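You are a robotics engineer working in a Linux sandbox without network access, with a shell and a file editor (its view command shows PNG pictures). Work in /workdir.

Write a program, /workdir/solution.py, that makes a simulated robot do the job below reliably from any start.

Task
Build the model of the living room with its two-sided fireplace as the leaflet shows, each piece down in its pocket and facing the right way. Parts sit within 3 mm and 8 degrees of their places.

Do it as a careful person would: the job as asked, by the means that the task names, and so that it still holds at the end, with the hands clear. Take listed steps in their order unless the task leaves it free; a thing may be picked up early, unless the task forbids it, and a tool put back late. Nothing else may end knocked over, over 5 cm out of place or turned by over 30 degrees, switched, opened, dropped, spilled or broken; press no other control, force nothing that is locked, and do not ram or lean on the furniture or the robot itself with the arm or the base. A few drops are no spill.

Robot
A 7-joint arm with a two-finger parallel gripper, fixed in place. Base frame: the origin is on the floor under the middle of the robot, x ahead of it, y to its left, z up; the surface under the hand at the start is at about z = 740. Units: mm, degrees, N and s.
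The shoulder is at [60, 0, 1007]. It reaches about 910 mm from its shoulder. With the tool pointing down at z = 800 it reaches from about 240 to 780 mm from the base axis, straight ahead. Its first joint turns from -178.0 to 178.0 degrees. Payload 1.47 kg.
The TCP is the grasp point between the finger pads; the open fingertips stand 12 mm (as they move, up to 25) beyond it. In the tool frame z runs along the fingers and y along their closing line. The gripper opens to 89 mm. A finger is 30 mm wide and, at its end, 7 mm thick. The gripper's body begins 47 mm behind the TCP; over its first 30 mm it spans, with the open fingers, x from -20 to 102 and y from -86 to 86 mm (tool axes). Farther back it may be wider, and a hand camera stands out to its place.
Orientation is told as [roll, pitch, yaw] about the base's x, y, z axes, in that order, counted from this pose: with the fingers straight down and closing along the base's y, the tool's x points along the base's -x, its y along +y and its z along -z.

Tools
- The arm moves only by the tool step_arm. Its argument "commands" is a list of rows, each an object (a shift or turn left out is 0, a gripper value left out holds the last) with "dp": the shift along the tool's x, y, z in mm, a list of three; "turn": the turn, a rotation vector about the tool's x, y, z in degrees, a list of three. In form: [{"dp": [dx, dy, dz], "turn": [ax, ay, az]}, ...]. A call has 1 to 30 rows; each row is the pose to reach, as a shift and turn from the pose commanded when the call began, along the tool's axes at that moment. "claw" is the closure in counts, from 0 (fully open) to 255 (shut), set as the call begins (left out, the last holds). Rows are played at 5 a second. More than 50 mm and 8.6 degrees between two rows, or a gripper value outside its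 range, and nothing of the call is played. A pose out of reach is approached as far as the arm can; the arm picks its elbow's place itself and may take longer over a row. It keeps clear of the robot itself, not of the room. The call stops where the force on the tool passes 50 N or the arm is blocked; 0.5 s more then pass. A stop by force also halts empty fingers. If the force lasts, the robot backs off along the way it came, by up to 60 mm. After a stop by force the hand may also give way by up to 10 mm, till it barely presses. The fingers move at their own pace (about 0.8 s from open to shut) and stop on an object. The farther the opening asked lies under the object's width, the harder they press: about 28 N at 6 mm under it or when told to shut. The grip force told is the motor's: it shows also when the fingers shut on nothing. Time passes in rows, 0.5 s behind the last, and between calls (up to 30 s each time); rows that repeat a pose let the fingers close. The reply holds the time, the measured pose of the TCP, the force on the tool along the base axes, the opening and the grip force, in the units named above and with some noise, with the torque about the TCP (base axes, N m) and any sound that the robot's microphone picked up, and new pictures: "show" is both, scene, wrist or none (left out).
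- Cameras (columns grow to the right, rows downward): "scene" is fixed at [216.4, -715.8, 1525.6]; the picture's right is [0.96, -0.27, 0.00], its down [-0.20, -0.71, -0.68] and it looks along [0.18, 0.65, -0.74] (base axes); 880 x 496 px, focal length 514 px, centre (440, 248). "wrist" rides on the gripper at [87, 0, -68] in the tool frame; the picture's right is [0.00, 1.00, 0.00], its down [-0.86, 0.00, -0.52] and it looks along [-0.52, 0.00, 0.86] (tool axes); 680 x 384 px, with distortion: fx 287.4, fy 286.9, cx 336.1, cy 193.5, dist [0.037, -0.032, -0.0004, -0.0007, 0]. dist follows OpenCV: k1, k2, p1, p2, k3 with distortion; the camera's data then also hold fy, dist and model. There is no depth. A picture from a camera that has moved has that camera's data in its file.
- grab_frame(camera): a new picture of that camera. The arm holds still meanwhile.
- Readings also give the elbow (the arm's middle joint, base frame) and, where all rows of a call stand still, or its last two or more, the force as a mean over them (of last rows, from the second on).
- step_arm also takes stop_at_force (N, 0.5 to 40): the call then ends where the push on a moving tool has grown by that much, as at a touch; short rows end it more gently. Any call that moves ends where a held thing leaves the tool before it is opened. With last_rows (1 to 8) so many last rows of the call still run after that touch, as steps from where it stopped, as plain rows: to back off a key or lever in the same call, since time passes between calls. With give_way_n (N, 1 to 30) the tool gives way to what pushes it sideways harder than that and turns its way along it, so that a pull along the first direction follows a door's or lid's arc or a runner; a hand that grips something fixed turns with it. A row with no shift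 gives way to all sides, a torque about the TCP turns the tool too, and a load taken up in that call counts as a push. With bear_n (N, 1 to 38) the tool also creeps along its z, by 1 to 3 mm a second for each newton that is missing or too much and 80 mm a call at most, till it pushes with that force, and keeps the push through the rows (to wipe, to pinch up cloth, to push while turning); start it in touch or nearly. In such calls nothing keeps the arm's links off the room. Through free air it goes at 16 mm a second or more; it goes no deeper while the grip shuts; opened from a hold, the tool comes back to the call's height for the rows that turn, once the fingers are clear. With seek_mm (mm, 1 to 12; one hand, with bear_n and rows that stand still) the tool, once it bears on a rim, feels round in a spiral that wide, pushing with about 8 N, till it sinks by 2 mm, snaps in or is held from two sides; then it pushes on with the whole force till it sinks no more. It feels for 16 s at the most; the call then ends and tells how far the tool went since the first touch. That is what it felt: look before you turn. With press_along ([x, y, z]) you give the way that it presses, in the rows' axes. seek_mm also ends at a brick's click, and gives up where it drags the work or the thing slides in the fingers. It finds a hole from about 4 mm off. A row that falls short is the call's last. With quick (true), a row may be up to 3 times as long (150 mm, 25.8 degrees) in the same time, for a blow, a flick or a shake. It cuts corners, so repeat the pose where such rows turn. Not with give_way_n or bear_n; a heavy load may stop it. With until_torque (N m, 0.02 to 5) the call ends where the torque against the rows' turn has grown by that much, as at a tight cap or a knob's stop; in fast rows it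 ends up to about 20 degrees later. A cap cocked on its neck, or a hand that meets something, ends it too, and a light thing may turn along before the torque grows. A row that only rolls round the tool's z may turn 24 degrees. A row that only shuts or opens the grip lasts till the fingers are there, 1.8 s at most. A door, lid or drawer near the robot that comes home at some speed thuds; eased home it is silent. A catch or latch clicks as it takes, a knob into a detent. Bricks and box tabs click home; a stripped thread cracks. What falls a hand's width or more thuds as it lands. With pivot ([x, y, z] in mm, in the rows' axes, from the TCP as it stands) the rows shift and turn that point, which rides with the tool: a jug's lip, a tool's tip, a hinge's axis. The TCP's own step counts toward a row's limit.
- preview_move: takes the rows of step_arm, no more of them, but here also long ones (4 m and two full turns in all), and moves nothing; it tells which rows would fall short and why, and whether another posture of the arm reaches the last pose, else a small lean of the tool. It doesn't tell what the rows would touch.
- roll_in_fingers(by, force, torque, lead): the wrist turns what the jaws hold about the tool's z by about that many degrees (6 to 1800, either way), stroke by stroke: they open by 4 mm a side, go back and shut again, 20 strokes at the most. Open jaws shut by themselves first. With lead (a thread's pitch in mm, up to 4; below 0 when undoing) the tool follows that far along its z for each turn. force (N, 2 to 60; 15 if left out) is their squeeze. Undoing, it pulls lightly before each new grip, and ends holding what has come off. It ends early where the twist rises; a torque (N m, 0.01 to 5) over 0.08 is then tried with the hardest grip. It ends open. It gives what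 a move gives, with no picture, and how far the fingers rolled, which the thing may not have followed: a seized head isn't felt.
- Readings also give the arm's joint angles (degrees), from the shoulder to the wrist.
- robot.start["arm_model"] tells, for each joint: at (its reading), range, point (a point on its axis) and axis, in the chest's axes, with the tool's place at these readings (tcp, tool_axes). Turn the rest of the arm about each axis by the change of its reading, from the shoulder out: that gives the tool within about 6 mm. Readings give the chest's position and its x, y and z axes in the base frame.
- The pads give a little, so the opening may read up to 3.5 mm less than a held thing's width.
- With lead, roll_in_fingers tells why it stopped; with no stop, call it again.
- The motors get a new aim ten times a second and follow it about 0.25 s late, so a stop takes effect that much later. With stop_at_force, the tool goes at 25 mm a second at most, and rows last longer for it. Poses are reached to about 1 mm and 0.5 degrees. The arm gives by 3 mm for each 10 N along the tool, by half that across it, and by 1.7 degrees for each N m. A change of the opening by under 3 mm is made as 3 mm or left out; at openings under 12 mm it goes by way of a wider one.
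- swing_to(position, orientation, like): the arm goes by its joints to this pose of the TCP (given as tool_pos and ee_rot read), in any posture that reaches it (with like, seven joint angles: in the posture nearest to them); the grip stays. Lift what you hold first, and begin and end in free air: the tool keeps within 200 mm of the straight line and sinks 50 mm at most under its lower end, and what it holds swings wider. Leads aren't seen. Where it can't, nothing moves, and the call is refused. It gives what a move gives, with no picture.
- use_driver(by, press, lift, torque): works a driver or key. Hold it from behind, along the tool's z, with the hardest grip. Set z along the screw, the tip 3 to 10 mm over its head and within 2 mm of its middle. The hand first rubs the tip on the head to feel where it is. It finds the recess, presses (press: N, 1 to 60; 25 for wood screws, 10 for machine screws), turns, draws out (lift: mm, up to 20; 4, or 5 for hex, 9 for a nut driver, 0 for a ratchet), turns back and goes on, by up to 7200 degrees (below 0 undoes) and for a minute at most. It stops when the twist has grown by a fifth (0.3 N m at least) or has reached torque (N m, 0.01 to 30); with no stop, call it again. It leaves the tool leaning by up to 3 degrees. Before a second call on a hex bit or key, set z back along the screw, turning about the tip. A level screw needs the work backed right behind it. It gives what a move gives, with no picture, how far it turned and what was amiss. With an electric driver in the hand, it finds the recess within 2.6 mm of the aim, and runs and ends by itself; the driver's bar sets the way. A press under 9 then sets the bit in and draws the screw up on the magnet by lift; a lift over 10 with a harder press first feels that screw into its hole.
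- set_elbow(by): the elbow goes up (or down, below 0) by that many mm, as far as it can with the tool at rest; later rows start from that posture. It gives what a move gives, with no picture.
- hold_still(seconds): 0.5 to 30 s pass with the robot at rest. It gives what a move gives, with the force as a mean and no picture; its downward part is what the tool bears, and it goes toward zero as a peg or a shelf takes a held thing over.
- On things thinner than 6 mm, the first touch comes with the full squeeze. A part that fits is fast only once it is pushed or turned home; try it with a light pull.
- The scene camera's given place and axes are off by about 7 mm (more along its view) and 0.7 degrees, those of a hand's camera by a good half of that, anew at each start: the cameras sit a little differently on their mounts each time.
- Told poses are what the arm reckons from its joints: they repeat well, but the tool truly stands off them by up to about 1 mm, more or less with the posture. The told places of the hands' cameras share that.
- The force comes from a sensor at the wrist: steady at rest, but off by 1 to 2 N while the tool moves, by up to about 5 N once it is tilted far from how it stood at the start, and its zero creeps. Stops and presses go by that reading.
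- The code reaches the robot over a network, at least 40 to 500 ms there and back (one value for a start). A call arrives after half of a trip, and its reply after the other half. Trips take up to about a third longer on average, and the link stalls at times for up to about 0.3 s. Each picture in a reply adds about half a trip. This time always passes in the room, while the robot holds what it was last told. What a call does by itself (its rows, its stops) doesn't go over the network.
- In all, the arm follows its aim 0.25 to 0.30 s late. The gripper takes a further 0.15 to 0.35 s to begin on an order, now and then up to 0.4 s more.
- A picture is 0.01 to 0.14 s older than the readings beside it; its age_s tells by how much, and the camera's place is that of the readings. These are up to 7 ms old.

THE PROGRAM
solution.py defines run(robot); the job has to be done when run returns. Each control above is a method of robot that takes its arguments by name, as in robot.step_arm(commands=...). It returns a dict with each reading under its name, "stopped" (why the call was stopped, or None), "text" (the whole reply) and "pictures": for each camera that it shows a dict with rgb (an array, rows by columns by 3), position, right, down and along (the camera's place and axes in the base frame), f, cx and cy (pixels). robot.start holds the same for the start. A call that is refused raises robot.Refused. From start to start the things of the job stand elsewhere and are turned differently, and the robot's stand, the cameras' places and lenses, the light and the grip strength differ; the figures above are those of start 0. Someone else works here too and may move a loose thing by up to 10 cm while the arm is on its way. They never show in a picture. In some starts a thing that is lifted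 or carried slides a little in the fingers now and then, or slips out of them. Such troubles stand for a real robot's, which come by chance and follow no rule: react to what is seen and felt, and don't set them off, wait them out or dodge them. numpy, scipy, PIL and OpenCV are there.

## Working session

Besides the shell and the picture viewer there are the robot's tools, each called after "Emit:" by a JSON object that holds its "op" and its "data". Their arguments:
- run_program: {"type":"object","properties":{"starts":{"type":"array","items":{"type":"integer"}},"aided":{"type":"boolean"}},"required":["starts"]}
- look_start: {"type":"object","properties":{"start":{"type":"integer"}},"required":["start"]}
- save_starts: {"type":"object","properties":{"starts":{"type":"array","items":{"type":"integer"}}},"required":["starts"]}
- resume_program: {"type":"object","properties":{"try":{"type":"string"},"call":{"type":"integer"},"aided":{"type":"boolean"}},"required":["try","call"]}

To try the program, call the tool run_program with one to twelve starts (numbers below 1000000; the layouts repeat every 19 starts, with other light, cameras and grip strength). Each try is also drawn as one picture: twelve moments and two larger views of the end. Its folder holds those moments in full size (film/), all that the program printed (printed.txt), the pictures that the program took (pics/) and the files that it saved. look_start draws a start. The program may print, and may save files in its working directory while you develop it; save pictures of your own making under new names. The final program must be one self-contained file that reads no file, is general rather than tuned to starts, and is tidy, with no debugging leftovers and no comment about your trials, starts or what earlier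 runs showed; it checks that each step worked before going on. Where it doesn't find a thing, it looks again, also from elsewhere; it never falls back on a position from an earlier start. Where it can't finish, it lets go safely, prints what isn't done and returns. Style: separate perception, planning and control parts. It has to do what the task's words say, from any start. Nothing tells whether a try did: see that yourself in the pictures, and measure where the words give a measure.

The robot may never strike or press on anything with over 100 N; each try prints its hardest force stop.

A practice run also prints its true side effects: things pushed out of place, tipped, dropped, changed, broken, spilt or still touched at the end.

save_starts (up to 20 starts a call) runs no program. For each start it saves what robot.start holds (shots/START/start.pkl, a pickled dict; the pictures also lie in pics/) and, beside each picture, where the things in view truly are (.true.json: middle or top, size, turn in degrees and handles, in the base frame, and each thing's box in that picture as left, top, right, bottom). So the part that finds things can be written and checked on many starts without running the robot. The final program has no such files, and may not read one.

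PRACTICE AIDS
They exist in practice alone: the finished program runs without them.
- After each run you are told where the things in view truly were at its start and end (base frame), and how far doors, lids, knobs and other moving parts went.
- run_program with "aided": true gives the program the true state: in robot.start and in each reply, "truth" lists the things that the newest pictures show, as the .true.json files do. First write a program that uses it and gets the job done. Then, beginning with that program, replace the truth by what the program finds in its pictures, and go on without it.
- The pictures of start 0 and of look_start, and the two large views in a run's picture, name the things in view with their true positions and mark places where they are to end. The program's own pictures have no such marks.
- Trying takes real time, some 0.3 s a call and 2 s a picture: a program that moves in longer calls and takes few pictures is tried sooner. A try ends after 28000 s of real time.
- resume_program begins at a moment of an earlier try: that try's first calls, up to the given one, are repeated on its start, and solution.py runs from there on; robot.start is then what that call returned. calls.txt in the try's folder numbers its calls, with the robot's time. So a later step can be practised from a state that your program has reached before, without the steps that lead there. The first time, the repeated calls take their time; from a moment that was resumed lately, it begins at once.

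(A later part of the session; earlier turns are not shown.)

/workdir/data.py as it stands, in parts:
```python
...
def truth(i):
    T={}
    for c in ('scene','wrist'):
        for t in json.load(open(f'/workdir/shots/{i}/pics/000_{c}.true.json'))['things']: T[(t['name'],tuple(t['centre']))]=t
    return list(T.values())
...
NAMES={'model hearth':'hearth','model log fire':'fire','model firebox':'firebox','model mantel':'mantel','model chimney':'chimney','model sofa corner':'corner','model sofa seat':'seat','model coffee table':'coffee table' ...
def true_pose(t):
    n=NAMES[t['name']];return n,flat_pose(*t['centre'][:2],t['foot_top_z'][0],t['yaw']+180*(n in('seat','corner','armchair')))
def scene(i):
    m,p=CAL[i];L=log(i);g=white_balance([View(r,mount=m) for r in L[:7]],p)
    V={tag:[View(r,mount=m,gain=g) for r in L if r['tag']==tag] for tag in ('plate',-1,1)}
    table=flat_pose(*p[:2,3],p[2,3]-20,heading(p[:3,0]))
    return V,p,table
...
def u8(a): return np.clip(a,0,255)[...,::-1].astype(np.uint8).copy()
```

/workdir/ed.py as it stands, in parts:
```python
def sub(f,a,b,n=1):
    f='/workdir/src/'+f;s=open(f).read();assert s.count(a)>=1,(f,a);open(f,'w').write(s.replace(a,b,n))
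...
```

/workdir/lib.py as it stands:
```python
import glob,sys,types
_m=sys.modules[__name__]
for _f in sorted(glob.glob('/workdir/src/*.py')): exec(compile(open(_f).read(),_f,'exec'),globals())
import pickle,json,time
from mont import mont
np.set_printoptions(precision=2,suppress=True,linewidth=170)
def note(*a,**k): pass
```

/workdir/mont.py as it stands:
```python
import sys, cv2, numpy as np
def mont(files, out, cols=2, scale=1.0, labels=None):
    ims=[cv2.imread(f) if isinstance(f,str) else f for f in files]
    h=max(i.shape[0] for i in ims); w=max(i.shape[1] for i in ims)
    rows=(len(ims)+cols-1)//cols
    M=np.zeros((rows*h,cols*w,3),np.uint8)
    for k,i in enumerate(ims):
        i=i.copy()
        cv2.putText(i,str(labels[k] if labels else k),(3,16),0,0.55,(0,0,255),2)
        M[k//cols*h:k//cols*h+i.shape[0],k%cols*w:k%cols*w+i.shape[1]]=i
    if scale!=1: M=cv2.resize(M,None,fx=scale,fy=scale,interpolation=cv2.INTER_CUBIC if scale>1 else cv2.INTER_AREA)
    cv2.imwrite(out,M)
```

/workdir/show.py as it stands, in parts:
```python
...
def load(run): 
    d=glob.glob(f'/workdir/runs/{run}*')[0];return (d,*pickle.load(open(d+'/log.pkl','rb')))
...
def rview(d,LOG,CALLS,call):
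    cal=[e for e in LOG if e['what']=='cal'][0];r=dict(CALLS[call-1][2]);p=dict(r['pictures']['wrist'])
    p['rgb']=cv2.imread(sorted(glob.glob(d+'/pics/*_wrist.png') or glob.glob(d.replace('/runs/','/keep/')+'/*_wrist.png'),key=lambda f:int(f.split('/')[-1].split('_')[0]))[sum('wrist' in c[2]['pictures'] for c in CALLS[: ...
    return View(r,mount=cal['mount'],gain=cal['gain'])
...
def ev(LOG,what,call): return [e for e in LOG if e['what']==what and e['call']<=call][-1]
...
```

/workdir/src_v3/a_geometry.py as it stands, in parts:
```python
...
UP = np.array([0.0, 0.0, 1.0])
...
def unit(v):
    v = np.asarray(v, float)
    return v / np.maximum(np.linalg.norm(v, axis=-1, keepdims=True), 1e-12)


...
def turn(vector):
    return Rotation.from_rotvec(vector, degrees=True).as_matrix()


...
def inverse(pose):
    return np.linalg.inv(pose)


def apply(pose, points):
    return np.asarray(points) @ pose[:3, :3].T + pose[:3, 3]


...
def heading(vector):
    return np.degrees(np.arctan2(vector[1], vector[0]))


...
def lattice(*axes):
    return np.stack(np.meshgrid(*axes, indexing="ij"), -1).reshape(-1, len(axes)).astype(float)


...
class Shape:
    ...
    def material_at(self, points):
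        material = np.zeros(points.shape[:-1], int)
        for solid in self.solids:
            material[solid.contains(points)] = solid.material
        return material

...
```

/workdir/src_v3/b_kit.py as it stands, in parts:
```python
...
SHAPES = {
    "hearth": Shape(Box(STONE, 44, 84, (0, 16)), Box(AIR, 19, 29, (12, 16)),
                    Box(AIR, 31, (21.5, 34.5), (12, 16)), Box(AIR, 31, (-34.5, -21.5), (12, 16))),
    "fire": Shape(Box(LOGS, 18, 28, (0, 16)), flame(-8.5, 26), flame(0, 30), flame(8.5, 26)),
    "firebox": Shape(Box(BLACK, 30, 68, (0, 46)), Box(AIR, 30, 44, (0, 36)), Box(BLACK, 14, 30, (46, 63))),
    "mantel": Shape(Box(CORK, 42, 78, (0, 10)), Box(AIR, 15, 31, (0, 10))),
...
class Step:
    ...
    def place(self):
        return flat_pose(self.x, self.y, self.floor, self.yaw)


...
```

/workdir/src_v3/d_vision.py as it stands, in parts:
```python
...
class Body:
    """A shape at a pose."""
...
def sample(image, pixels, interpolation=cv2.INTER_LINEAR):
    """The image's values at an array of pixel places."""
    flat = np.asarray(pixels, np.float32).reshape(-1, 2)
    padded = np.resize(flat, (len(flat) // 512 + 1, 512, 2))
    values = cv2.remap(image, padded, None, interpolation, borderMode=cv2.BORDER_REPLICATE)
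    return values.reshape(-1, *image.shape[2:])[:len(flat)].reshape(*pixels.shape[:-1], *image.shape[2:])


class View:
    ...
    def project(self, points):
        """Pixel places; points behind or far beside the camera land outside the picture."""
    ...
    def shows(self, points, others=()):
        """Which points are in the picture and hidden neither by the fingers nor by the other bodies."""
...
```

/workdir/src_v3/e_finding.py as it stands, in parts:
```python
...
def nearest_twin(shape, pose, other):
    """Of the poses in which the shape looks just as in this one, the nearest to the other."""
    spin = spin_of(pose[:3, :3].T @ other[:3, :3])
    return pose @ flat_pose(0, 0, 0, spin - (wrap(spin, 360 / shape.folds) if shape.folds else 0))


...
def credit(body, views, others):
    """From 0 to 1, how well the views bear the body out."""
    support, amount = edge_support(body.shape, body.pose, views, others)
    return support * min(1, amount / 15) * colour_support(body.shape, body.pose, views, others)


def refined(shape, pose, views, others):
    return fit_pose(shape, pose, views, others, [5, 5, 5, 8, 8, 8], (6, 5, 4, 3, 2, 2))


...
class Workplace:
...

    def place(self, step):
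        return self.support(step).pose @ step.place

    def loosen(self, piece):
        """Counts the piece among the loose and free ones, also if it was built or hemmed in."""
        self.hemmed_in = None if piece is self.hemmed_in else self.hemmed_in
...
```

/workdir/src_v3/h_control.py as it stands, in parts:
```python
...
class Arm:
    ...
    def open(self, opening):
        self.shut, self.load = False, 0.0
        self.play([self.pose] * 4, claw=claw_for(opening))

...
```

View /workdir/runs/022_start104/film.png

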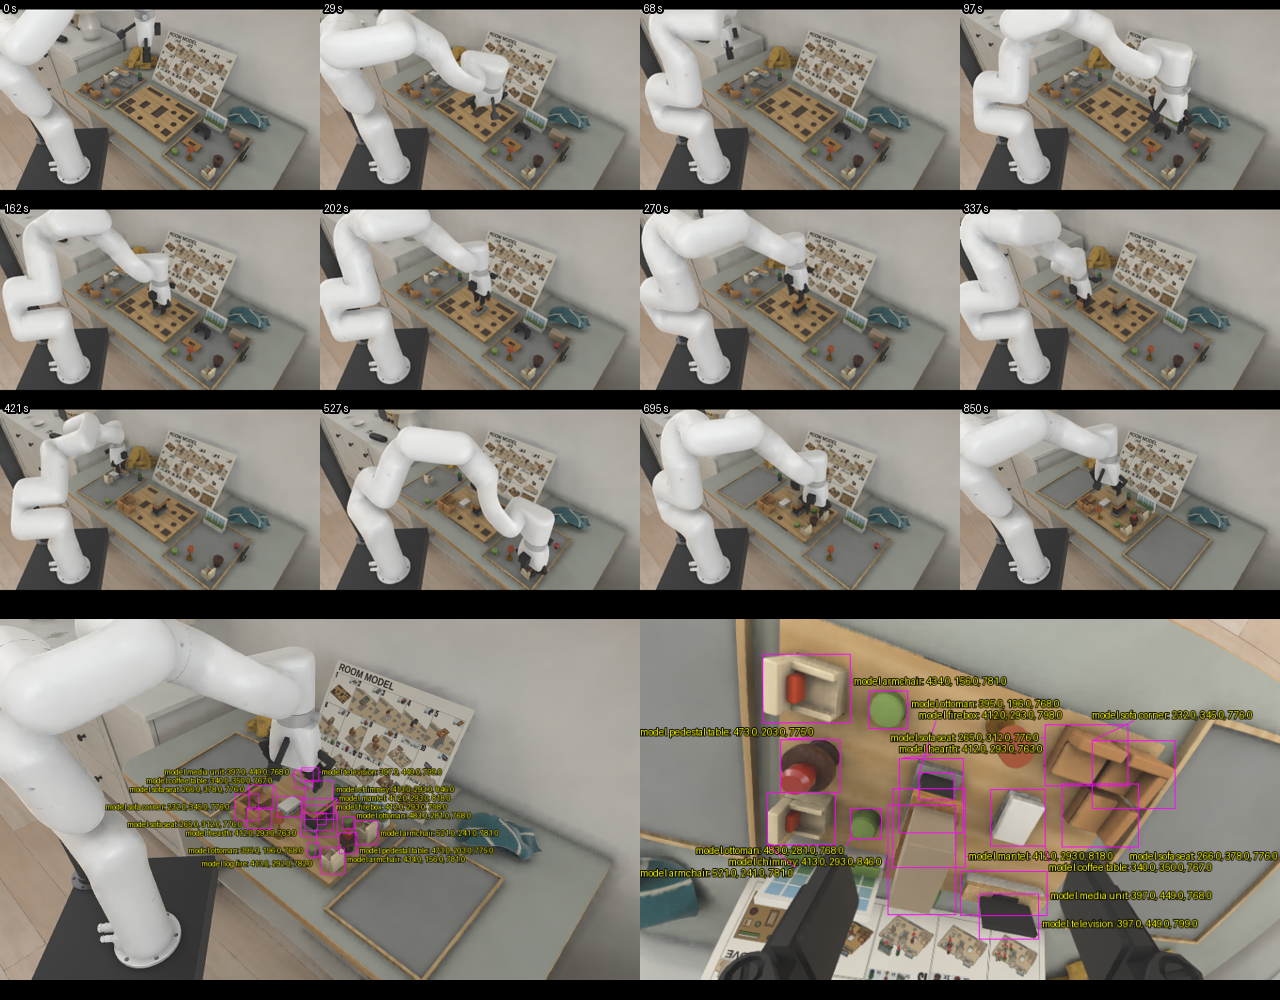

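```bash
cd /workdir && export OMP_NUM_THREADS=1 OPENBLAS_NUM_THREADS=1 && ls runs/022_start104 runs/022_start104/film && python3 brief.py 022_start101 022_start102 022_start103 022_start104 022_start105 022_start106; cat seq.py show.py
```

```text
runs/022_start104:
calls.txt
film
film.png
log.pkl
pics
printed.txt
solution.py

runs/022_start104/film:
00_0s.png
01_29s.png
02_68s.png
03_97s.png
04_162s.png
05_202s.png
06_270s.png
07_337s.png
08_421s.png
09_527s.png
10_695s.png
11_850s.png
== 022_start101 326
[26 hearth] SIGHT(28 0.05) 
  30 SETBACK hearth: the piece is not where it was [38 hearth] [52 fire] [66 firebox] [79 mantel] [92 chimney] [105 corner] [116 seat] [128 seat] [146 media u] [160 coffee ] [173 televis] [186 armchai] [201 armchai] [215 ottoman] [234 ottoman] [251 pedesta] [266 vase] [277 window] [292 lamp] [306 plant]
== 022_start102 312
[26 hearth] [39 fire] [50 firebox] [63 mantel] [83 chimney] [97 corner] [111 seat] [126 seat] [140 media u] [155 coffee ] [166 televis] [183 armchai] [197 armchai] [211 ottoman] [224 ottoman] [237 pedesta] [252 vase] [266 window] [278 lamp] [293 plant]
== 022_start103 364
[32 hearth] [46 fire] SLID(56 0.49>0.49 [-0.   0.2  0. ]) [62 firebox] [80 mantel] [97 chimney] [109 corner] [121 seat] [132 seat] [146 media u] [160 coffee ] [171 televis] SLID(180 0.48>0.64 [ 0.   4.6 -0. ]) [187 armchai] 
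  199 SETBACK armchair: the piece slipped in the fingers or out of them FOUND(armchair 0.66 tilt0 [128.  54.  46.]) [206 armchai] [219 armchai] [232 ottoman] [245 ottoman] SLID(255 0.07>0.81 [-0.  -2.4  0. ]) [259 pedesta] SLID(267 0.16>0.22 [ 0.   4.8 -0. ]) SLID(268 0.20>0.22 [-0.   4.8  0. ]) SLID(270 0.17>0.21 [-0.   4.9 -0. ]) 
  276 SETBACK pedestal: the piece has turned in the fingers FOUND(pedestal 0.69 tilt0 [-520.  -44.   20.]) [283 pedesta] [296 vase] [310 window] [327 lamp] [343 plant]
== 022_start104 301
[27 hearth] [42 fire] [55 firebox] [68 mantel] [84 chimney] [96 corner] [110 seat] [122 seat] [136 media u] [149 coffee ] [160 televis] [175 armchai] [188 armchai] [201 ottoman] [217 ottoman] [232 pedesta] [244 vase] [254 window] [266 lamp] [282 plant]
== 022_start105 311
[26 hearth] [41 fire] [56 firebox] [71 mantel] [87 chimney] [98 corner] [109 seat] [122 seat] [133 media u] [152 coffee ] [167 televis] [184 armchai] [195 armchai] SIGHT(200 0.28) [211 ottoman] [224 ottoman] [235 pedesta] [245 vase] [257 window] [274 lamp] [286 plant]
== 022_start106 316
[26 hearth] [40 fire] [55 firebox] [70 mantel] [84 chimney] [98 corner] [112 seat] [124 seat] [141 media u] [153 coffee ] [168 televis] [183 armchai] [198 armchai] [211 ottoman] [229 ottoman] [240 pedesta] [254 vase] [271 window] [286 lamp] [299 plant]
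from show import *
d,LOG,CALLS,st=load(sys.argv[1]);a,b=map(int,sys.argv[2:4]);ims=[];lab=[];table=ev(LOG,'stock',9999)['table']
for c in range(a,b+1):
    n,kw,r=CALLS[c-1];t=inverse(table)@tool_pose(r)
    print(c,round(r['time_s']),len(kw.get('commands',[])),{k:v for k,v in kw.items() if k not in('commands','show','press_along')},t[:3,3].round(1),'yaw',round(split_turn(t[:3,:3])[0]),'lean',round(angle_between(t[:3,2],-UP)),'w',r['gripper_width'],'F',r['force'],r['stopped'] or '',[l for l in r['text'].splitlines() if 'sound' in l or 'reach' in l])
    if 'wrist' in r['pictures']: ims.append(np.clip(rview(d,LOG,CALLS,c).image,0,255)[...,::-1].astype(np.uint8));lab.append(c)
if ims: mont(ims[:12],'v/a.png',3,.65,lab)
from lib import *
import sys
def load(run): 
    d=glob.glob(f'/workdir/runs/{run}*')[0];return (d,*pickle.load(open(d+'/log.pkl','rb')))
def fmt(v):
    if isinstance(v,np.ndarray): return str(v.round(2)) if v.ndim==1 else None
    if isinstance(v,(float,np.floating)): return f'{v:.2f}'
    if isinstance(v,tuple): return ' '.join(map(fmt,v))
    if isinstance(v,list) and len(v)>7: return None
    if isinstance(v,list) and v and isinstance(v[0],np.ndarray): return None
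    return str(v)
def rview(d,LOG,CALLS,call):
    cal=[e for e in LOG if e['what']=='cal'][0];r=dict(CALLS[call-1][2]);p=dict(r['pictures']['wrist'])
    p['rgb']=cv2.imread(sorted(glob.glob(d+'/pics/*_wrist.png') or glob.glob(d.replace('/runs/','/keep/')+'/*_wrist.png'),key=lambda f:int(f.split('/')[-1].split('_')[0]))[sum('wrist' in c[2]['pictures'] for c in CALLS[:call])])[...,::-1];r['pictures']={'wrist':p}
    return View(r,mount=cal['mount'],gain=cal['gain'])
def draw(v,bodies,s=1.4):
    im=cv2.resize(np.clip(v.image,0,255)[...,::-1].astype(np.uint8),None,fx=s,fy=s,interpolation=cv2.INTER_CUBIC)
    for b in bodies:
        cs=visible_contours(v,b.shape,b.pose,[o for o in bodies if o is not b])
        for q in (v.project(apply(b.pose,cs.point))+.5)*s: cv2.circle(im,(int(q[0]),int(q[1])),0,(0,255,0),1)
    return im
def ev(LOG,what,call): return [e for e in LOG if e['what']==what and e['call']<=call][-1]
if __name__=='__main__':
    d,LOG,CALLS,st=load(sys.argv[1]);a,b=(int(x) for x in sys.argv[2:4]);only=sys.argv[4:]
    for e in LOG:
        if a<=e['call']<=b and (not only or e['what'] in only): print(e['call'],e['what'],' '.join(f'{k}={fmt(v)}' for k,v in e.items() if k not in('what','call') and fmt(v)))
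```

```bash
cd /workdir && export OMP_NUM_THREADS=1 OPENBLAS_NUM_THREADS=1 && cat > endview.py <<'E'
from show import *
ims=[];lab=[]
for run in sys.argv[1:]:
    d,LOG,CALLS,st=load(run);table=ev(LOG,'stock',9999)['table']
    cs=[c for c in range(len(CALLS),0,-1) if 'wrist' in CALLS[c-1][2]['pictures']][:7]
    vs=[rview(d,LOG,CALLS,c) for c in cs]
    v=min(vs,key=lambda v:apply(inverse(table),v.eye)[1])
    g=apply(table,lattice(np.arange(-200,200,.66),np.arange(220,-150,-.66),[20])).reshape(607,-1,3).transpose(1,0,2)
    ims.append(np.clip(sample(v.image,v.project(g)),0,255)[...,::-1].astype(np.uint8));lab.append(run)
mont(ims,'v/a.png',3,.8,lab)
E
python3 endview.py 022_start101 022_start102 022_start103 022_start104 022_start105 022_start106
```

```text
(no output)
```

View /workdir/v/a.png

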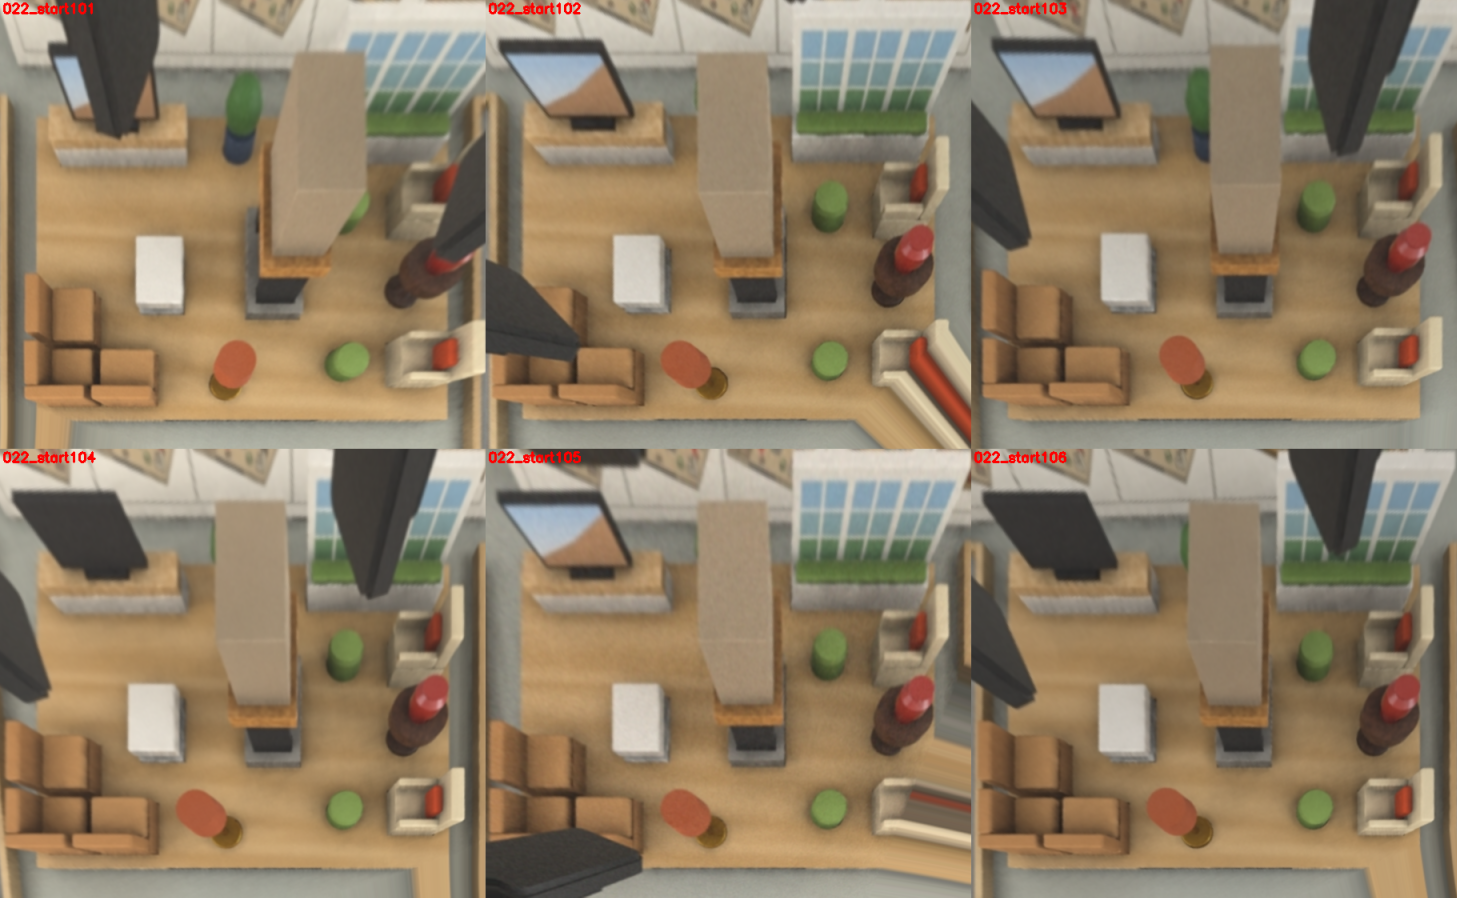

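```bash
cd /workdir && export OMP_NUM_THREADS=1 OPENBLAS_NUM_THREADS=1 && for r in 101 102 103 104 105 106; do mkdir -p keep/022_start$r; cp runs/022_start$r/pics/*_wrist.png keep/022_start$r/; done; python3 - <<'E'
from show import *
print({k:s.folds for k,s in SHAPES.items()})
for run in ('022_start104','022_start106','022_start101'):
    d,LOG,CALLS,st=load(run)
    for e in LOG:
        if e.get('kind')=='television':
            if e['what']=='ways': print(run,'ways',[(round(s,1),round(heading(p[:3,0])),round(p[2,2],2)) for s,p in e['options']])
            elif e['what']=='candidate': print('cand',round(heading(e['pose'][:3,0])),e['credit'],e['taken'])
            elif e['what']=='plan': print('plan',round(heading(e['source'][:3,0])),round(heading(e['target'][:3,0])))
            elif e['what']=='seated': print('seated',e['seated'],e['views'])
            elif e['what']=='sight': print('sight',e['credit'])
E
sed -n 1,365p src/a_geometry.py | grep -n "folds" 
```

```text
{'hearth': 2, 'fire': 2, 'firebox': 2, 'mantel': 2, 'chimney': 2, 'corner': 1, 'seat': 1, 'coffee table': 2, 'media unit': 2, 'television': 1, 'armchair': 1, 'ottoman': 0, 'pedestal': 0, 'vase': 0, 'window': 1, 'lamp': 0, 'plant': 0}
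022_start104 ways [(np.float64(276.0), 49, np.float64(1.0)), (np.float64(74.9), -131, np.float64(1.0)), (np.float64(61.0), -131, np.float64(-1.0)), (np.float64(10.8), 49, np.float64(-1.0))]
cand 49 0.6495842619797001 True
plan 49 134
sight 0.7596916419279324
sight 0.6868316840986524
seated 0.6981184785972594 1
seated 0.550047779306865 7
022_start106 ways [(np.float64(388.3), 1, np.float64(1.0)), (np.float64(132.1), -179, np.float64(1.0)), (np.float64(16.2), -180, np.float64(-0.98)), (np.float64(3.6), 0, np.float64(-0.97))]
cand 1 0.7562719783571885 True
plan 1 93
sight 0.8502276704089266
sight 0.7488382504852378
seated 0.682609412654803 1
seated 0.6153026488057504 7
022_start101 ways [(np.float64(191.2), -123, np.float64(1.0)), (np.float64(46.7), 57, np.float64(1.0)), (np.float64(24.7), 54, np.float64(-0.98)), (np.float64(9.5), -125, np.float64(-0.99))]
cand -123 0.5454940961325194 True
plan -123 -41
sight 0.7498106211157576
sight 0.6219421075951638
seated 0.7002431107567836 1
seated 0.4880315650426608 7
284:    def folds(self):
299:        tips = lattice(span, span if self.folds else [0], [0])
302:        for side in sides[self.folds] + [(180, 0, 0)]:
```

```bash
cd /workdir && sed -n 150,365p src/a_geometry.py
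```

```text
class Lathe:
    """A turned solid about an upright axis, given as (radius, height) from the bottom up."""

    bevel = 0.0

    def __init__(self, material, profile, at=(0.0, 0.0)):
        self.material, self.profile, self.centre = material, np.array(profile, float), np.r_[at, 0.0]
        radius = self.profile[:, 0].max()
        self.low = self.centre + [-radius, -radius, self.profile[0, 1]]
        self.high = self.centre + [radius, radius, self.profile[-1, 1]]

    def contains(self, points):
        p = points - self.centre
        limit = np.interp(p[..., 2], self.profile[:, 1], self.profile[:, 0], left=-1, right=-1)
        return np.hypot(p[..., 0], p[..., 1]) < limit

    def ring(self, radius, height, step):
        angles = spread(0, 2 * np.pi, min(step / max(radius, 0.1), 1.0))
        outward = np.c_[np.cos(angles), np.sin(angles), np.zeros(len(angles))]
        return self.centre + radius * outward + UP * height, outward

    def creases(self, step):
        for radius, height in self.profile[self.profile[:, 0] > 1.5]:
            points, outward = self.ring(radius, height, step)
            yield points, np.cross(UP, outward)

    def outline(self, step):
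        """Rows of radius, height, the normal's radial and upward parts, and length, along the profile."""
        line = np.vstack([(0, self.low[2]), self.profile, (0, self.high[2])])
        rows = []
        for a, b in zip(line[:-1], line[1:]):
            length, slope = np.linalg.norm(b - a), unit(b - a)
            places = spread(0, length, step) if length > 0 else []
            rows += [(*(a + slope * s), slope[1], -slope[0], length / len(places)) for s in places]
        return np.array(rows)

    def faces(self, step):
        for radius, height, radial, upward, length in self.outline(step):
            points, outward = self.ring(radius, height, step)
            yield points, radial * outward + upward * UP, 2 * np.pi * radius * length / len(points)

    @cached_property
    def flanks(self):
        rows = self.outline(1.5)
        return rows[rows[:, 2] > 0.2]

    def limbs(self, eye):
        """Where the curved surface turns away from the eye: points, directions and normals."""
        radius, height, radial, upward, _ = self.flanks.T
        eye = eye - self.centre
        cosine = (radius - upward * (eye[2] - height) / radial) / max(np.hypot(eye[0], eye[1]), 1e-6)
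        rows = np.tile(np.flatnonzero(np.abs(cosine) < 0.97), 2)
        angle = np.arctan2(eye[1], eye[0]) + np.arccos(cosine[rows]) * np.repeat([1, -1], len(rows) // 2)
        outward = np.c_[np.cos(angle), np.sin(angle), np.zeros(len(angle))]
        points = self.centre + radius[rows, None] * outward + height[rows, None] * UP
        along = radial[rows, None] * UP - upward[rows, None] * outward
        return points, along, radial[rows, None] * outward + upward[rows, None] * UP


class Samples(dict):
    """Named arrays of one length."""

    __getattr__ = dict.__getitem__

    @property
    def count(self):
        return len(next(iter(self.values())))

    def where(self, which):
        return Samples({name: values[which] for name, values in self.items()})

    @staticmethod
    def joined(parts):
        return Samples({name: np.concatenate([part[name] for part in parts]) for name in parts[0]})


class Shape:
    """A body made of solids, with the samples by which it is found in pictures and kept clear of."""

    def __init__(self, *solids, step=2.0):
        self.solids, self.step = solids, step
        self.low = np.min([s.low for s in solids if s.material != AIR], 0)
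        self.high = np.max([s.high for s in solids if s.material != AIR], 0)
        self.middle = (self.low + self.high) / 2
        self.radius = np.linalg.norm(self.high - self.middle)

    def material_at(self, points):
        material = np.zeros(points.shape[:-1], int)
        for solid in self.solids:
            material[solid.contains(points)] = solid.material
        return material

    @cached_property
    def skin(self):
        parts = []
        for solid in self.solids:
            for points, normals, area in solid.faces(1.5 * self.step):
                normals = -normals if solid.material == AIR else normals
                material = self.material_at(points - 0.05 * normals)
                bare = (self.material_at(points + 0.05 * normals) == AIR) & (material != AIR)
                bare &= (material == solid.material) | (solid.material == AIR)
                parts.append(Samples(point=points, normal=normals, material=material,
                                     area=np.full(len(points), area)).where(bare))
        return Samples.joined(parts)

    @cached_property
    def edges(self):
        """Points on the body's edges, each with the normals, widths and materials of the two faces there."""
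        parts = [Samples(point=p, along=t, bevel=np.full(len(p), s.bevel))
                 for s in self.solids for p, t in s.creases(self.step)]
        edges = Samples.joined(parts)
        first = unit(np.cross(edges.along, np.where(np.abs(edges.along[:, 2:]) > 0.9, [1.0, 0, 0], UP)))
        second = np.cross(edges.along, first)
        angles = spread(0, 2 * np.pi, 2 * np.pi / 48)
        ring = np.cos(angles)[:, None] * first[:, None] + np.sin(angles)[:, None] * second[:, None]
        empty = self.material_at(edges.point[:, None] + 0.2 * ring) == AIR
        outward = unit((ring * empty[..., None]).sum(1))
        bend = (np.pi * empty.mean(1) - np.pi / 2)[:, None, None]
        sideways = np.cross(edges.along, outward)[:, None] * np.array([1, -1])[:, None]
        normals = np.cos(bend) * outward[:, None] + np.sin(bend) * sideways
        runs = np.cos(bend) * sideways - np.sin(bend) * outward[:, None]
        walk = edges.point[:, None, None] + runs[:, :, None] * np.arange(0.5, 12, 0.5)[:, None]
        under = self.material_at(walk - 0.1 * normals[:, :, None])
        same = (under == under[..., :1]) & (self.material_at(walk + 0.3 * normals[:, :, None]) == AIR)
        edges.update(point=edges.point - 0.4 * (edges.bevel * (bend[:, 0, 0] > 0.1))[:, None] * outward,
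                     outward=outward, bend=np.degrees(2 * bend[:, 0, 0]), normals=normals,
                     spans=runs * 0.5 * (1 + np.cumprod(same, -1).sum(-1))[..., None], materials=under[..., 0])
        real = empty.any(1) & ~empty.all(1)
        real &= (np.abs(edges.bend) > 25) | (edges.materials[:, 0] != edges.materials[:, 1])
        edges = edges.where(real)
        twins = cKDTree(np.c_[edges.point, 3 * np.abs(edges.along)]).query_pairs(0.5 * self.step, output_type="ndarray")
        return edges.where(~np.isin(np.arange(edges.count), twins[:, 1]))

    @cached_property
    def folds(self):
        """In how many ways the body looks the same when turned about its upright axis; 0 if it is round."""
        inside = self.skin.point - 0.3 * self.skin.normal
        alike = [np.mean(self.material_at(inside @ turn(UP * angle)) == self.material_at(inside)) > 0.96 for angle in (37, 180)]
        return 0 if alike[0] else 2 if alike[1] else 1

    @cached_property
    def centre_of_mass(self):
        return np.argwhere(self.core).mean(0) + 0.5 + self.low

    @cached_property
    def rests(self):
        """The poses in which the body lies still on level ground under its middle, the upright one first."""
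        corners = self.edges.point[ConvexHull(self.edges.point).vertices]
        span = np.arange(-24, 25)
        tips = lattice(span, span if self.folds else [0], [0])
        sides = {0: [(90, 0, 0)], 2: [(90, 0, 0), (0, 90, 0)], 1: [(90, 0, 0), (0, 90, 0), (-90, 0, 0), (0, -90, 0)]}
        rests = [np.eye(4)]
        for side in sides[self.folds] + [(180, 0, 0)]:
            rotations = turn(tips) @ turn(side)
            heights = (rotations[:, 2] @ (self.centre_of_mass - corners).T).max(1) + 0.004 * np.linalg.norm(tips, axis=1)
            dips = (ndimage.minimum_filter(heights.reshape(len(span), -1), 5).ravel() == heights) & (np.abs(tips).max(1) < 24)
            if dips.any():
                rotation = rotations[np.where(dips, heights, np.inf).argmin()]
                rests.append(make_pose(np.r_[-(rotation @ self.middle)[:2], -(corners @ rotation[2]).min()], rotation))
        return rests

    @cached_property
    def core(self):
        """Millimetre cells that lie well inside the body."""
        axes = [np.arange(a + 0.5, b + 0.5) for a, b in zip(self.low, self.high)]
        cells = lattice(*axes)
        inside = np.ones(len(cells), bool)
        for offset in 0.7 * SIX_WAYS:
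            inside[inside] = self.material_at(cells[inside] + offset) != AIR
        return inside.reshape([len(a) for a in axes])

    @cached_property
    def filling(self):
        """Points all through the body."""
        return 2 * np.argwhere(self.core[1::2, 1::2, 1::2]) + 1.5 + self.low

    @cached_property
    def pith(self):
        """Points all round the body, well under its skin."""
        points = self.skin.point - 2.2 * self.skin.normal
        return points[np.all(self.material_at(points[:, None] + 2 * SIX_WAYS) != AIR, 1)]

    def hides(self, points, eye):
        """Which of the points, in the body's own axes, the body hides from the eye."""
        rays = unit(eye - points)
        rays[np.abs(rays) < 1e-9] = 1e-9
        a, b = (self.low - points) / rays, (self.high - points) / rays
        enter, leave = np.maximum(np.minimum(a, b).max(1), 0.5), np.maximum(a, b).min(1)
        hidden = leave > enter + 1
        if hidden.any():
            enter, depth = enter[hidden], (leave - enter)[hidden]
            steps = enter[:, None] + depth[:, None] * spread(0, 1, 2 / depth.max())
            cells = (points[hidden, None] + rays[hidden, None] * steps[..., None] - self.low).astype(int)
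            cells = np.minimum(cells, np.array(self.core.shape) - 1)
            hidden[hidden] = self.core[cells[..., 0], cells[..., 1], cells[..., 2]].any(1)
        return hidden

    def contours(self, eye):
        """The edges and limbs that face the eye, with their kind and the faces that show beside them."""
        edges = self.edges
        facing = dot(edges.normals, unit(eye - edges.point)[:, None]) > 0
        rim = (facing.sum(1) == 1) & (edges.bend > 0)
        parts = [Samples(point=edges.point, along=edges.along, outward=edges.outward, rim=rim, bend=edges.bend,
                         spans=edges.spans, facing=facing, materials=edges.materials).where(rim | facing.all(1))]
        for solid in self.solids:
            if isinstance(solid, Lathe) and solid.material != AIR:
                points, along, normals = solid.limbs(eye)
                n = len(points)
                parts.append(Samples(point=points, along=along, outward=normals, rim=np.ones(n, bool),
                                     bend=np.full(n, 90.0), spans=np.repeat(-solid.profile[:, 0].max() * normals[:, None], 2, 1),
                                     facing=np.tile([True, False], (n, 1)), materials=np.full((n, 2), solid.material)
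                                     ).where(self.material_at(points + 0.2 * normals) == AIR))
        contours = Samples.joined(parts)
        return contours.where(~self.hides(contours.point + 0.3 * contours.outward, eye))
```

```bash
cd /workdir && export OMP_NUM_THREADS=1 OPENBLAS_NUM_THREADS=1 && cat ed.py data.py && python3 - <<'E'
from ed import *
sub('e_finding','''    def place(self, step):
        return self.support(step).pose @ step.place
''','''    def place(self, step):
        """The step's place on its support; it is turned as the plate is, whichever way round a symmetric support stands."""
        support = self.support(step)
        return nearest_twin(support.shape, support.pose, self.plate.pose) @ step.place
''')
E
ls shots | head -30; ls shots/0 shots/0/pics; ls v pics | head -60
```

```text
def sub(f,a,b,n=1):
    f='/workdir/src/'+f;s=open(f).read();assert s.count(a)>=1,(f,a);open(f,'w').write(s.replace(a,b,n))
def between(f,a,b,new):
    f='/workdir/src/'+f;s=open(f).read();i=s.index(a);j=s.index(b,i) if b else len(s);open(f,'w').write(s[:i]+new+s[j:])
from lib import *
import os
def log(i): return pickle.load(open([f for f in glob.glob(f'/workdir/runs/00[789]_start{i}/log.pkl')][0],'rb'))
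def truth(i):
    T={}
    for c in ('scene','wrist'):
        for t in json.load(open(f'/workdir/shots/{i}/pics/000_{c}.true.json'))['things']: T[(t['name'],tuple(t['centre']))]=t
    return list(T.values())
CAL=pickle.load(open('/workdir/cal.pkl','rb')) if os.path.exists('/workdir/cal.pkl') else {}
def views(i):
    m,p=CAL[i];L=log(i)
    return {tag:[View(r,mount=m) for r in L if r['tag']==tag] for tag in ('plate',-1,1)},p
def crop(v,P,half=45,out=180,draw=None):
    c=v.project(np.array(P,float));s=out/(2*half*v.scale_at(np.array(P,float)))
    M=np.array([[s,0,out/2-s*c[0]],[0,s,out/2-s*c[1]]])
    im=np.clip(cv2.warpAffine(v.image,M,(out,out),flags=cv2.INTER_CUBIC),0,255)[:,:,::-1].astype(np.uint8).copy()
    for b,col in draw or []:
        cs=visible_contours(v,b.shape,b.pose,[])
        for q in v.project(apply(b.pose,cs.point))*s+M[:,2]:
            if 0<=q[0]<out-1 and 0<=q[1]<out-1: im[int(q[1]+.5),int(q[0]+.5)]=col
    return im
NAMES={'model hearth':'hearth','model log fire':'fire','model firebox':'firebox','model mantel':'mantel','model chimney':'chimney','model sofa corner':'corner','model sofa seat':'seat','model coffee table':'coffee table','model media unit':'media unit','model television':'television','model ottoman':'ottoman','model armchair':'armchair','model pedestal table':'pedestal','model vase':'vase','model window seat':'window','model floor lamp':'lamp','model potted plant':'plant'}
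def true_pose(t):
    n=NAMES[t['name']];return n,flat_pose(*t['centre'][:2],t['foot_top_z'][0],t['yaw']+180*(n in('seat','corner','armchair')))
def scene(i):
    m,p=CAL[i];L=log(i);g=white_balance([View(r,mount=m) for r in L[:7]],p)
    V={tag:[View(r,mount=m,gain=g) for r in L if r['tag']==tag] for tag in ('plate',-1,1)}
    table=flat_pose(*p[:2,3],p[2,3]-20,heading(p[:3,0]))
    return V,p,table
def found():
    R={}
    for f in ('d1.pkl','d2.pkl'): R.update(pickle.load(open('/workdir/'+f,'rb')))
    return R
def u8(a): return np.clip(a,0,255)[...,::-1].astype(np.uint8).copy()
0
1
10
11
12
13
14
15
16
17
18
2
3
4
5
6
7
8
9
shots/0:
pics
start.pkl

shots/0/pics:
000_scene.json
000_scene.png
000_scene.true.json
000_wrist.json
000_wrist.png
000_wrist.true.json
pics:

v:
a.png
b.png
c.png
d.png
top.pngTraceback (most recent call last):
  File "<stdin>", line 2, in <module>
  File "/workdir/ed.py", line 2, in sub
    f='/workdir/src/'+f;s=open(f).read();assert s.count(a)>=1,(f,a);open(f,'w').write(s.replace(a,b,n))
                          ~~~~^^^
FileNotFoundError: [Errno 2] No such file or directory: '/workdir/src/e_finding'
```

```bash
cd /workdir && export OMP_NUM_THREADS=1 OPENBLAS_NUM_THREADS=1 && python3 - <<'E'
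from ed import *
sub('e_finding.py','''    def place(self, step):
        return self.support(step).pose @ step.place
''','''    def place(self, step):
        """The step's place on its support; it is turned as the plate is, whichever way round a symmetric support stands."""
        support = self.support(step)
        return nearest_twin(support.shape, support.pose, self.plate.pose) @ step.place
''')
E
cat > symm.py <<'E'
from data import *
kinds=['hearth','fire','firebox','mantel','chimney','coffee table','media unit']
acc={}
for i in range(19):
    V,p,table=scene(i);T=[true_pose(t) for t in truth(i) if t['name'] in NAMES]
    B=[Body(SHAPES[n],q,n) for n,q in T]
    for b in B:
        if b.kind not in kinds: continue
        side=int(np.sign(apply(inverse(table),b.middle)[0]));vs=V[side];oth=[o for o in B if o is not b]
        pose=refined(b.shape,b.pose,vs,oth)
        if credit(Body(b.shape,pose),vs,oth)<.45: continue
        s=b.shape
        for f,(R) in enumerate([turn(UP*a) for a in (0,180,90,270)]+[turn([-90,0,0])]):
            # face looks along -y of R
            g=lattice(np.arange(-55,55,.5),np.arange(-60,60,.5),np.arange(-45,45,.5))
            if (b.kind,f,'g') not in acc:
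                sol=(s.material_at(g@R.T+s.middle)!=AIR).reshape(220,240,180);d=sol.argmax(1)
                pts=np.take_along_axis(g.reshape(220,240,180,3),d[:,None,:,None],1)[:,0]@R.T+s.middle
                acc[b.kind,f,'g']=pts[sol.any(1)],sol.any(1)
            pts,m=acc[b.kind,f,'g'];n=pose[:3,:3]@-R[:,1];P=apply(pose,pts)
            for v in vs:
                c=unit(v.eye-b.middle)@n
                if c<.3: continue
                ok=v.shows(P+.8*n,[Body(s,pose),*oth])*c*c
                a=acc.setdefault((b.kind,f),np.zeros((len(P),4)));a[:,:3]+=ok[:,None]*sample(v.image,v.project(P));a[:,3]+=ok
rows=[]
for k in kinds:
    r=[]
    for f in range(5):
        pts,m=acc[k,f,'g'];im=np.full((220,180,3),255.)
        if (k,f) in acc: a=acc[k,f];im[m]=a[:,:3]/(a[:,3:]+1e-6)
        r.append(u8(im.transpose(1,0,2)[::-1]))
    rows.append(np.hstack(r))
cv2.imwrite('v/a.png',np.vstack(rows))
E
time python3 symm.py
```

```text
real	1m28.408s
user	1m6.547s
sys	0m21.786s
```

View /workdir/v/a.png

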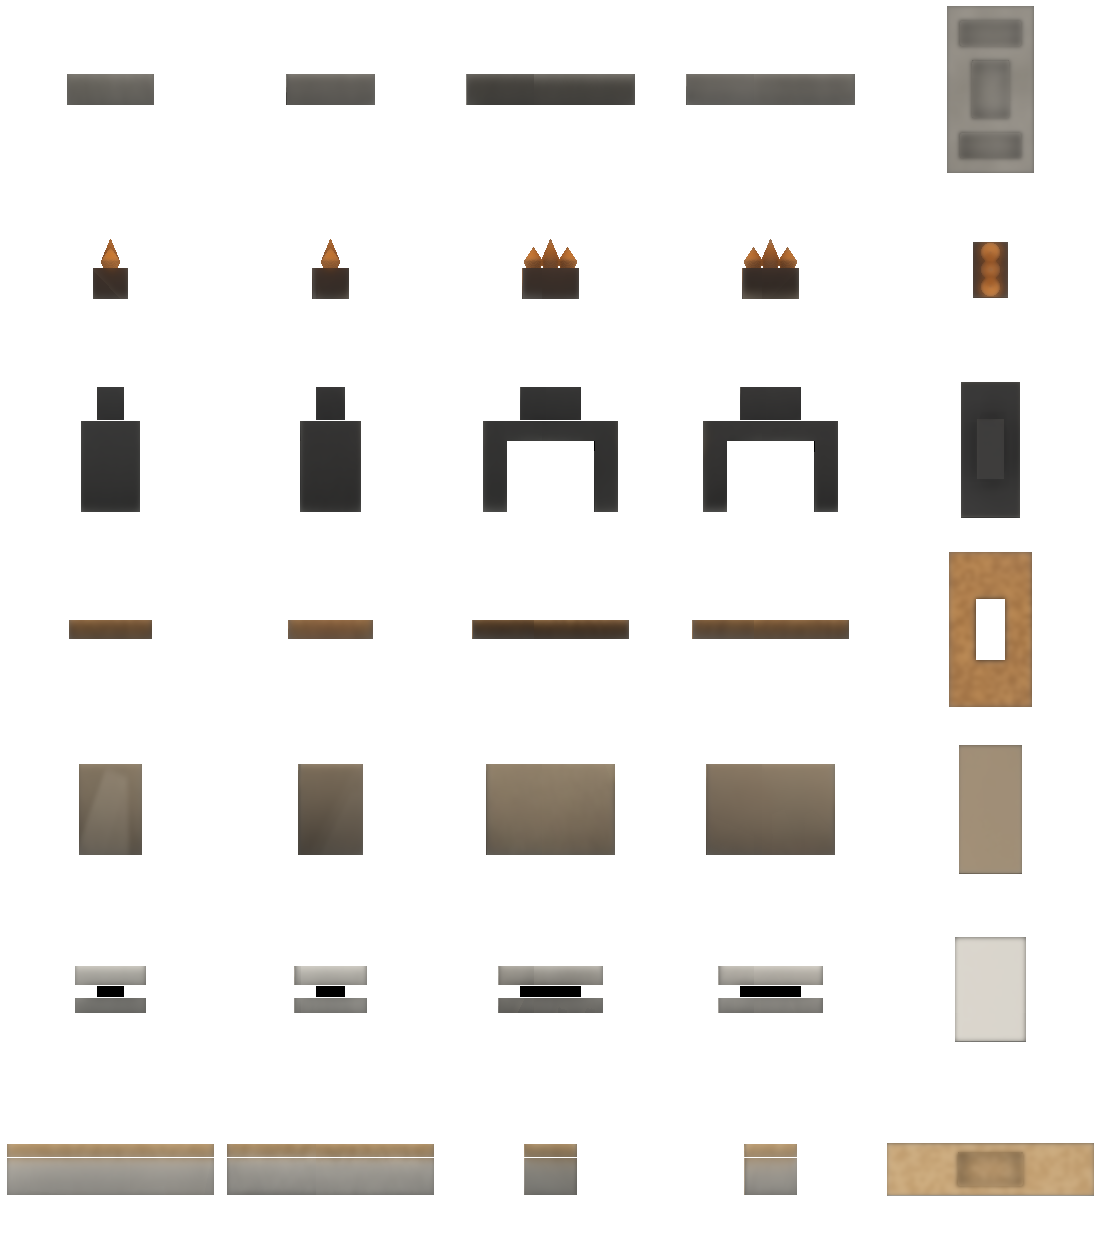

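```bash
cd /workdir && export OMP_NUM_THREADS=1 OPENBLAS_NUM_THREADS=1 && python3 - <<'E'
from show import *
best=[]
for run in ('022_start101','022_start103','022_start105','022_start106'):
    d,LOG,CALLS,st=load(run);table=ev(LOG,'stock',9999)['table']
    for c in range(1,len(CALLS)+1):
        p=CALLS[c-1][2]['pictures'].get('wrist')
        if p:
            t=apply(table,[-130,230,80])-np.array(p['position']);best.append((unit(t)@p['along']**1/np.linalg.norm(t)**.3,run,c))
best.sort(reverse=True);ims=[]
for _,run,c in best[:12:3]:
    d,LOG,CALLS,st=load(run);ims.append(np.clip(rview(d,LOG,CALLS,c).image,0,255)[...,::-1].astype(np.uint8))
mont(ims,'v/a.png',2,1.1,list(range(4)))
E
ls runs/003_start0/pics runs/003_start0 | head -30
```

```text
runs/003_start0:
calls.txt
film.png
log.pkl
printed.txt
solution.pyls: cannot access 'runs/003_start0/pics': No such file or directory
```

View /workdir/v/a.png

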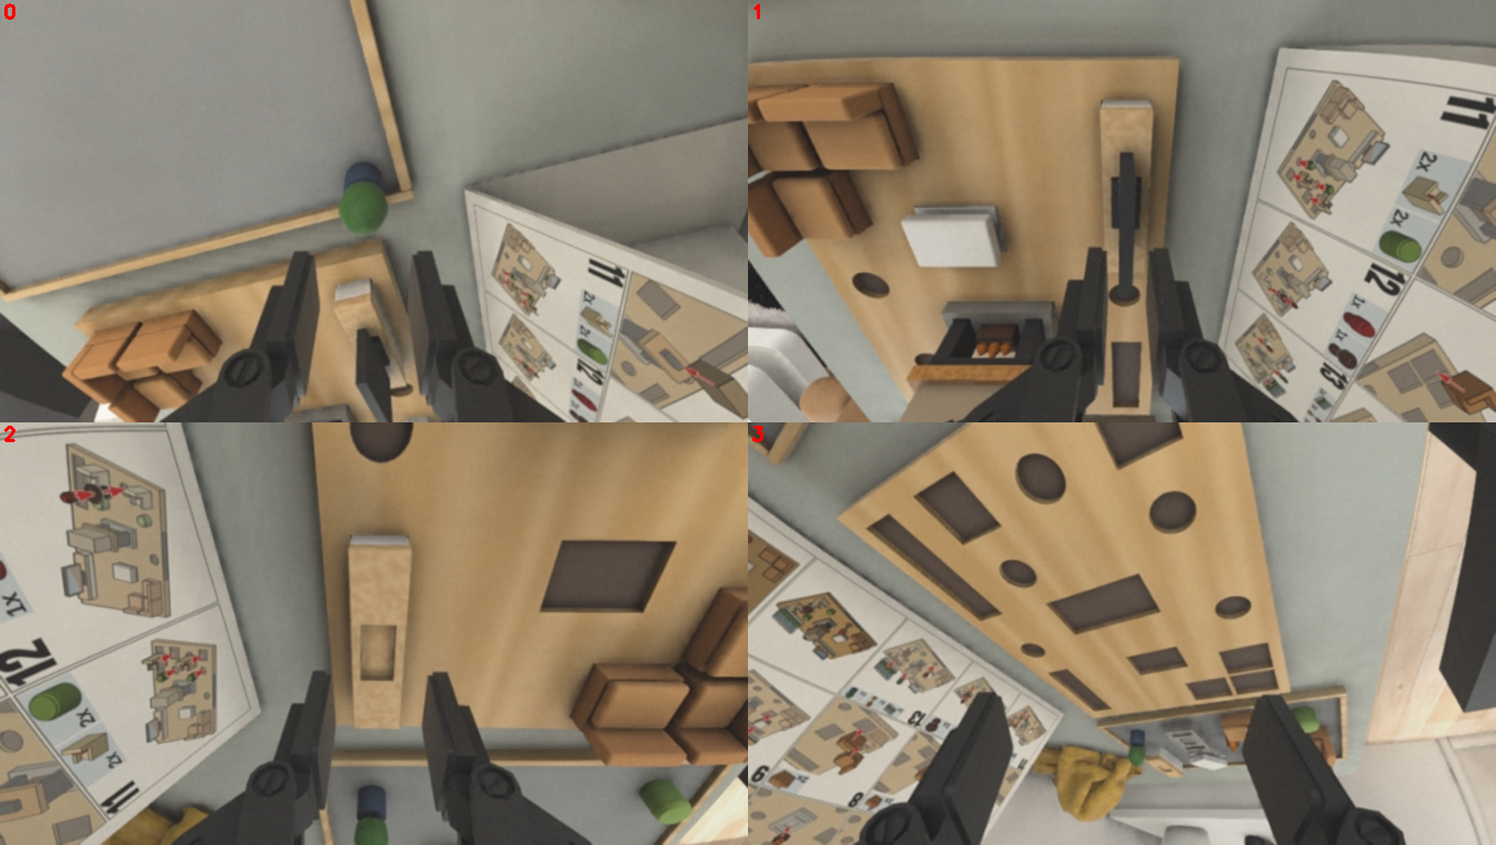

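```bash
cd /workdir && export OMP_NUM_THREADS=1 OPENBLAS_NUM_THREADS=1 && python3 - <<'E'
from lib import *
for r in ('002_start1','003_start0'):
    try:
        L=pickle.load(open(f'runs/{r}/log.pkl','rb'));print(r,type(L),len(L),[ (x.get('tag'),list(x['pictures'])) for x in L][:40])
    except Exception as e: print(r,e)
L=pickle.load(open(f'runs/003_start0/log.pkl','rb'))
ims=[x['pictures']['wrist']['rgb'][...,::-1].copy() for x in L if 'wrist' in x['pictures']]
mont(ims[:20],'v/a.png',5,.35,list(range(20)))
E
```

```text
002_start1 [Errno 2] No such file or directory: 'runs/002_start1/log.pkl'
003_start0 <class 'list'> 17 [(None, ['wrist']), (None, ['wrist']), (None, ['wrist']), (None, ['wrist']), (None, ['wrist']), (None, ['wrist']), (None, ['wrist']), (None, ['wrist']), (None, ['wrist']), (None, ['wrist']), (None, ['wrist']), (None, ['wrist']), (None, ['wrist']), (None, ['wrist']), (None, ['wrist']), (None, ['wrist']), (None, ['scene', 'wrist'])]
```

View /workdir/v/a.png

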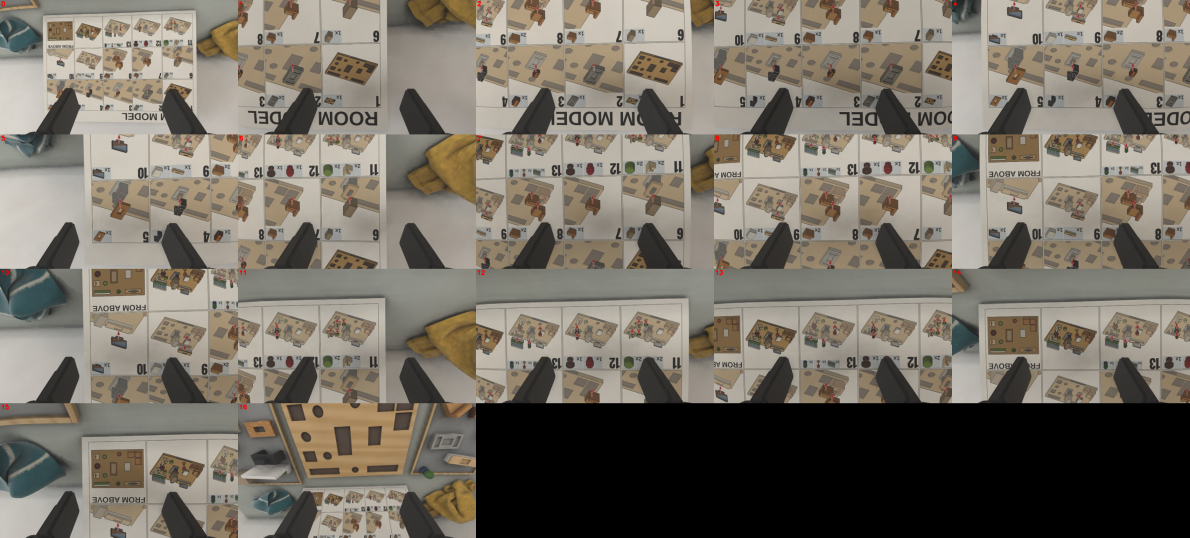

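```bash
cd /workdir && export OMP_NUM_THREADS=1 OPENBLAS_NUM_THREADS=1 && python3 - <<'E'
from lib import *
L=pickle.load(open(f'runs/003_start0/log.pkl','rb'))
im=L[15]['pictures']['wrist']['rgb'][100:300,235:610,::-1][::-1,::-1]
cv2.imwrite('v/a.png',cv2.resize(im,None,fx=3.2,fy=3.2,interpolation=cv2.INTER_CUBIC))
E
```

```text
(no output)
```

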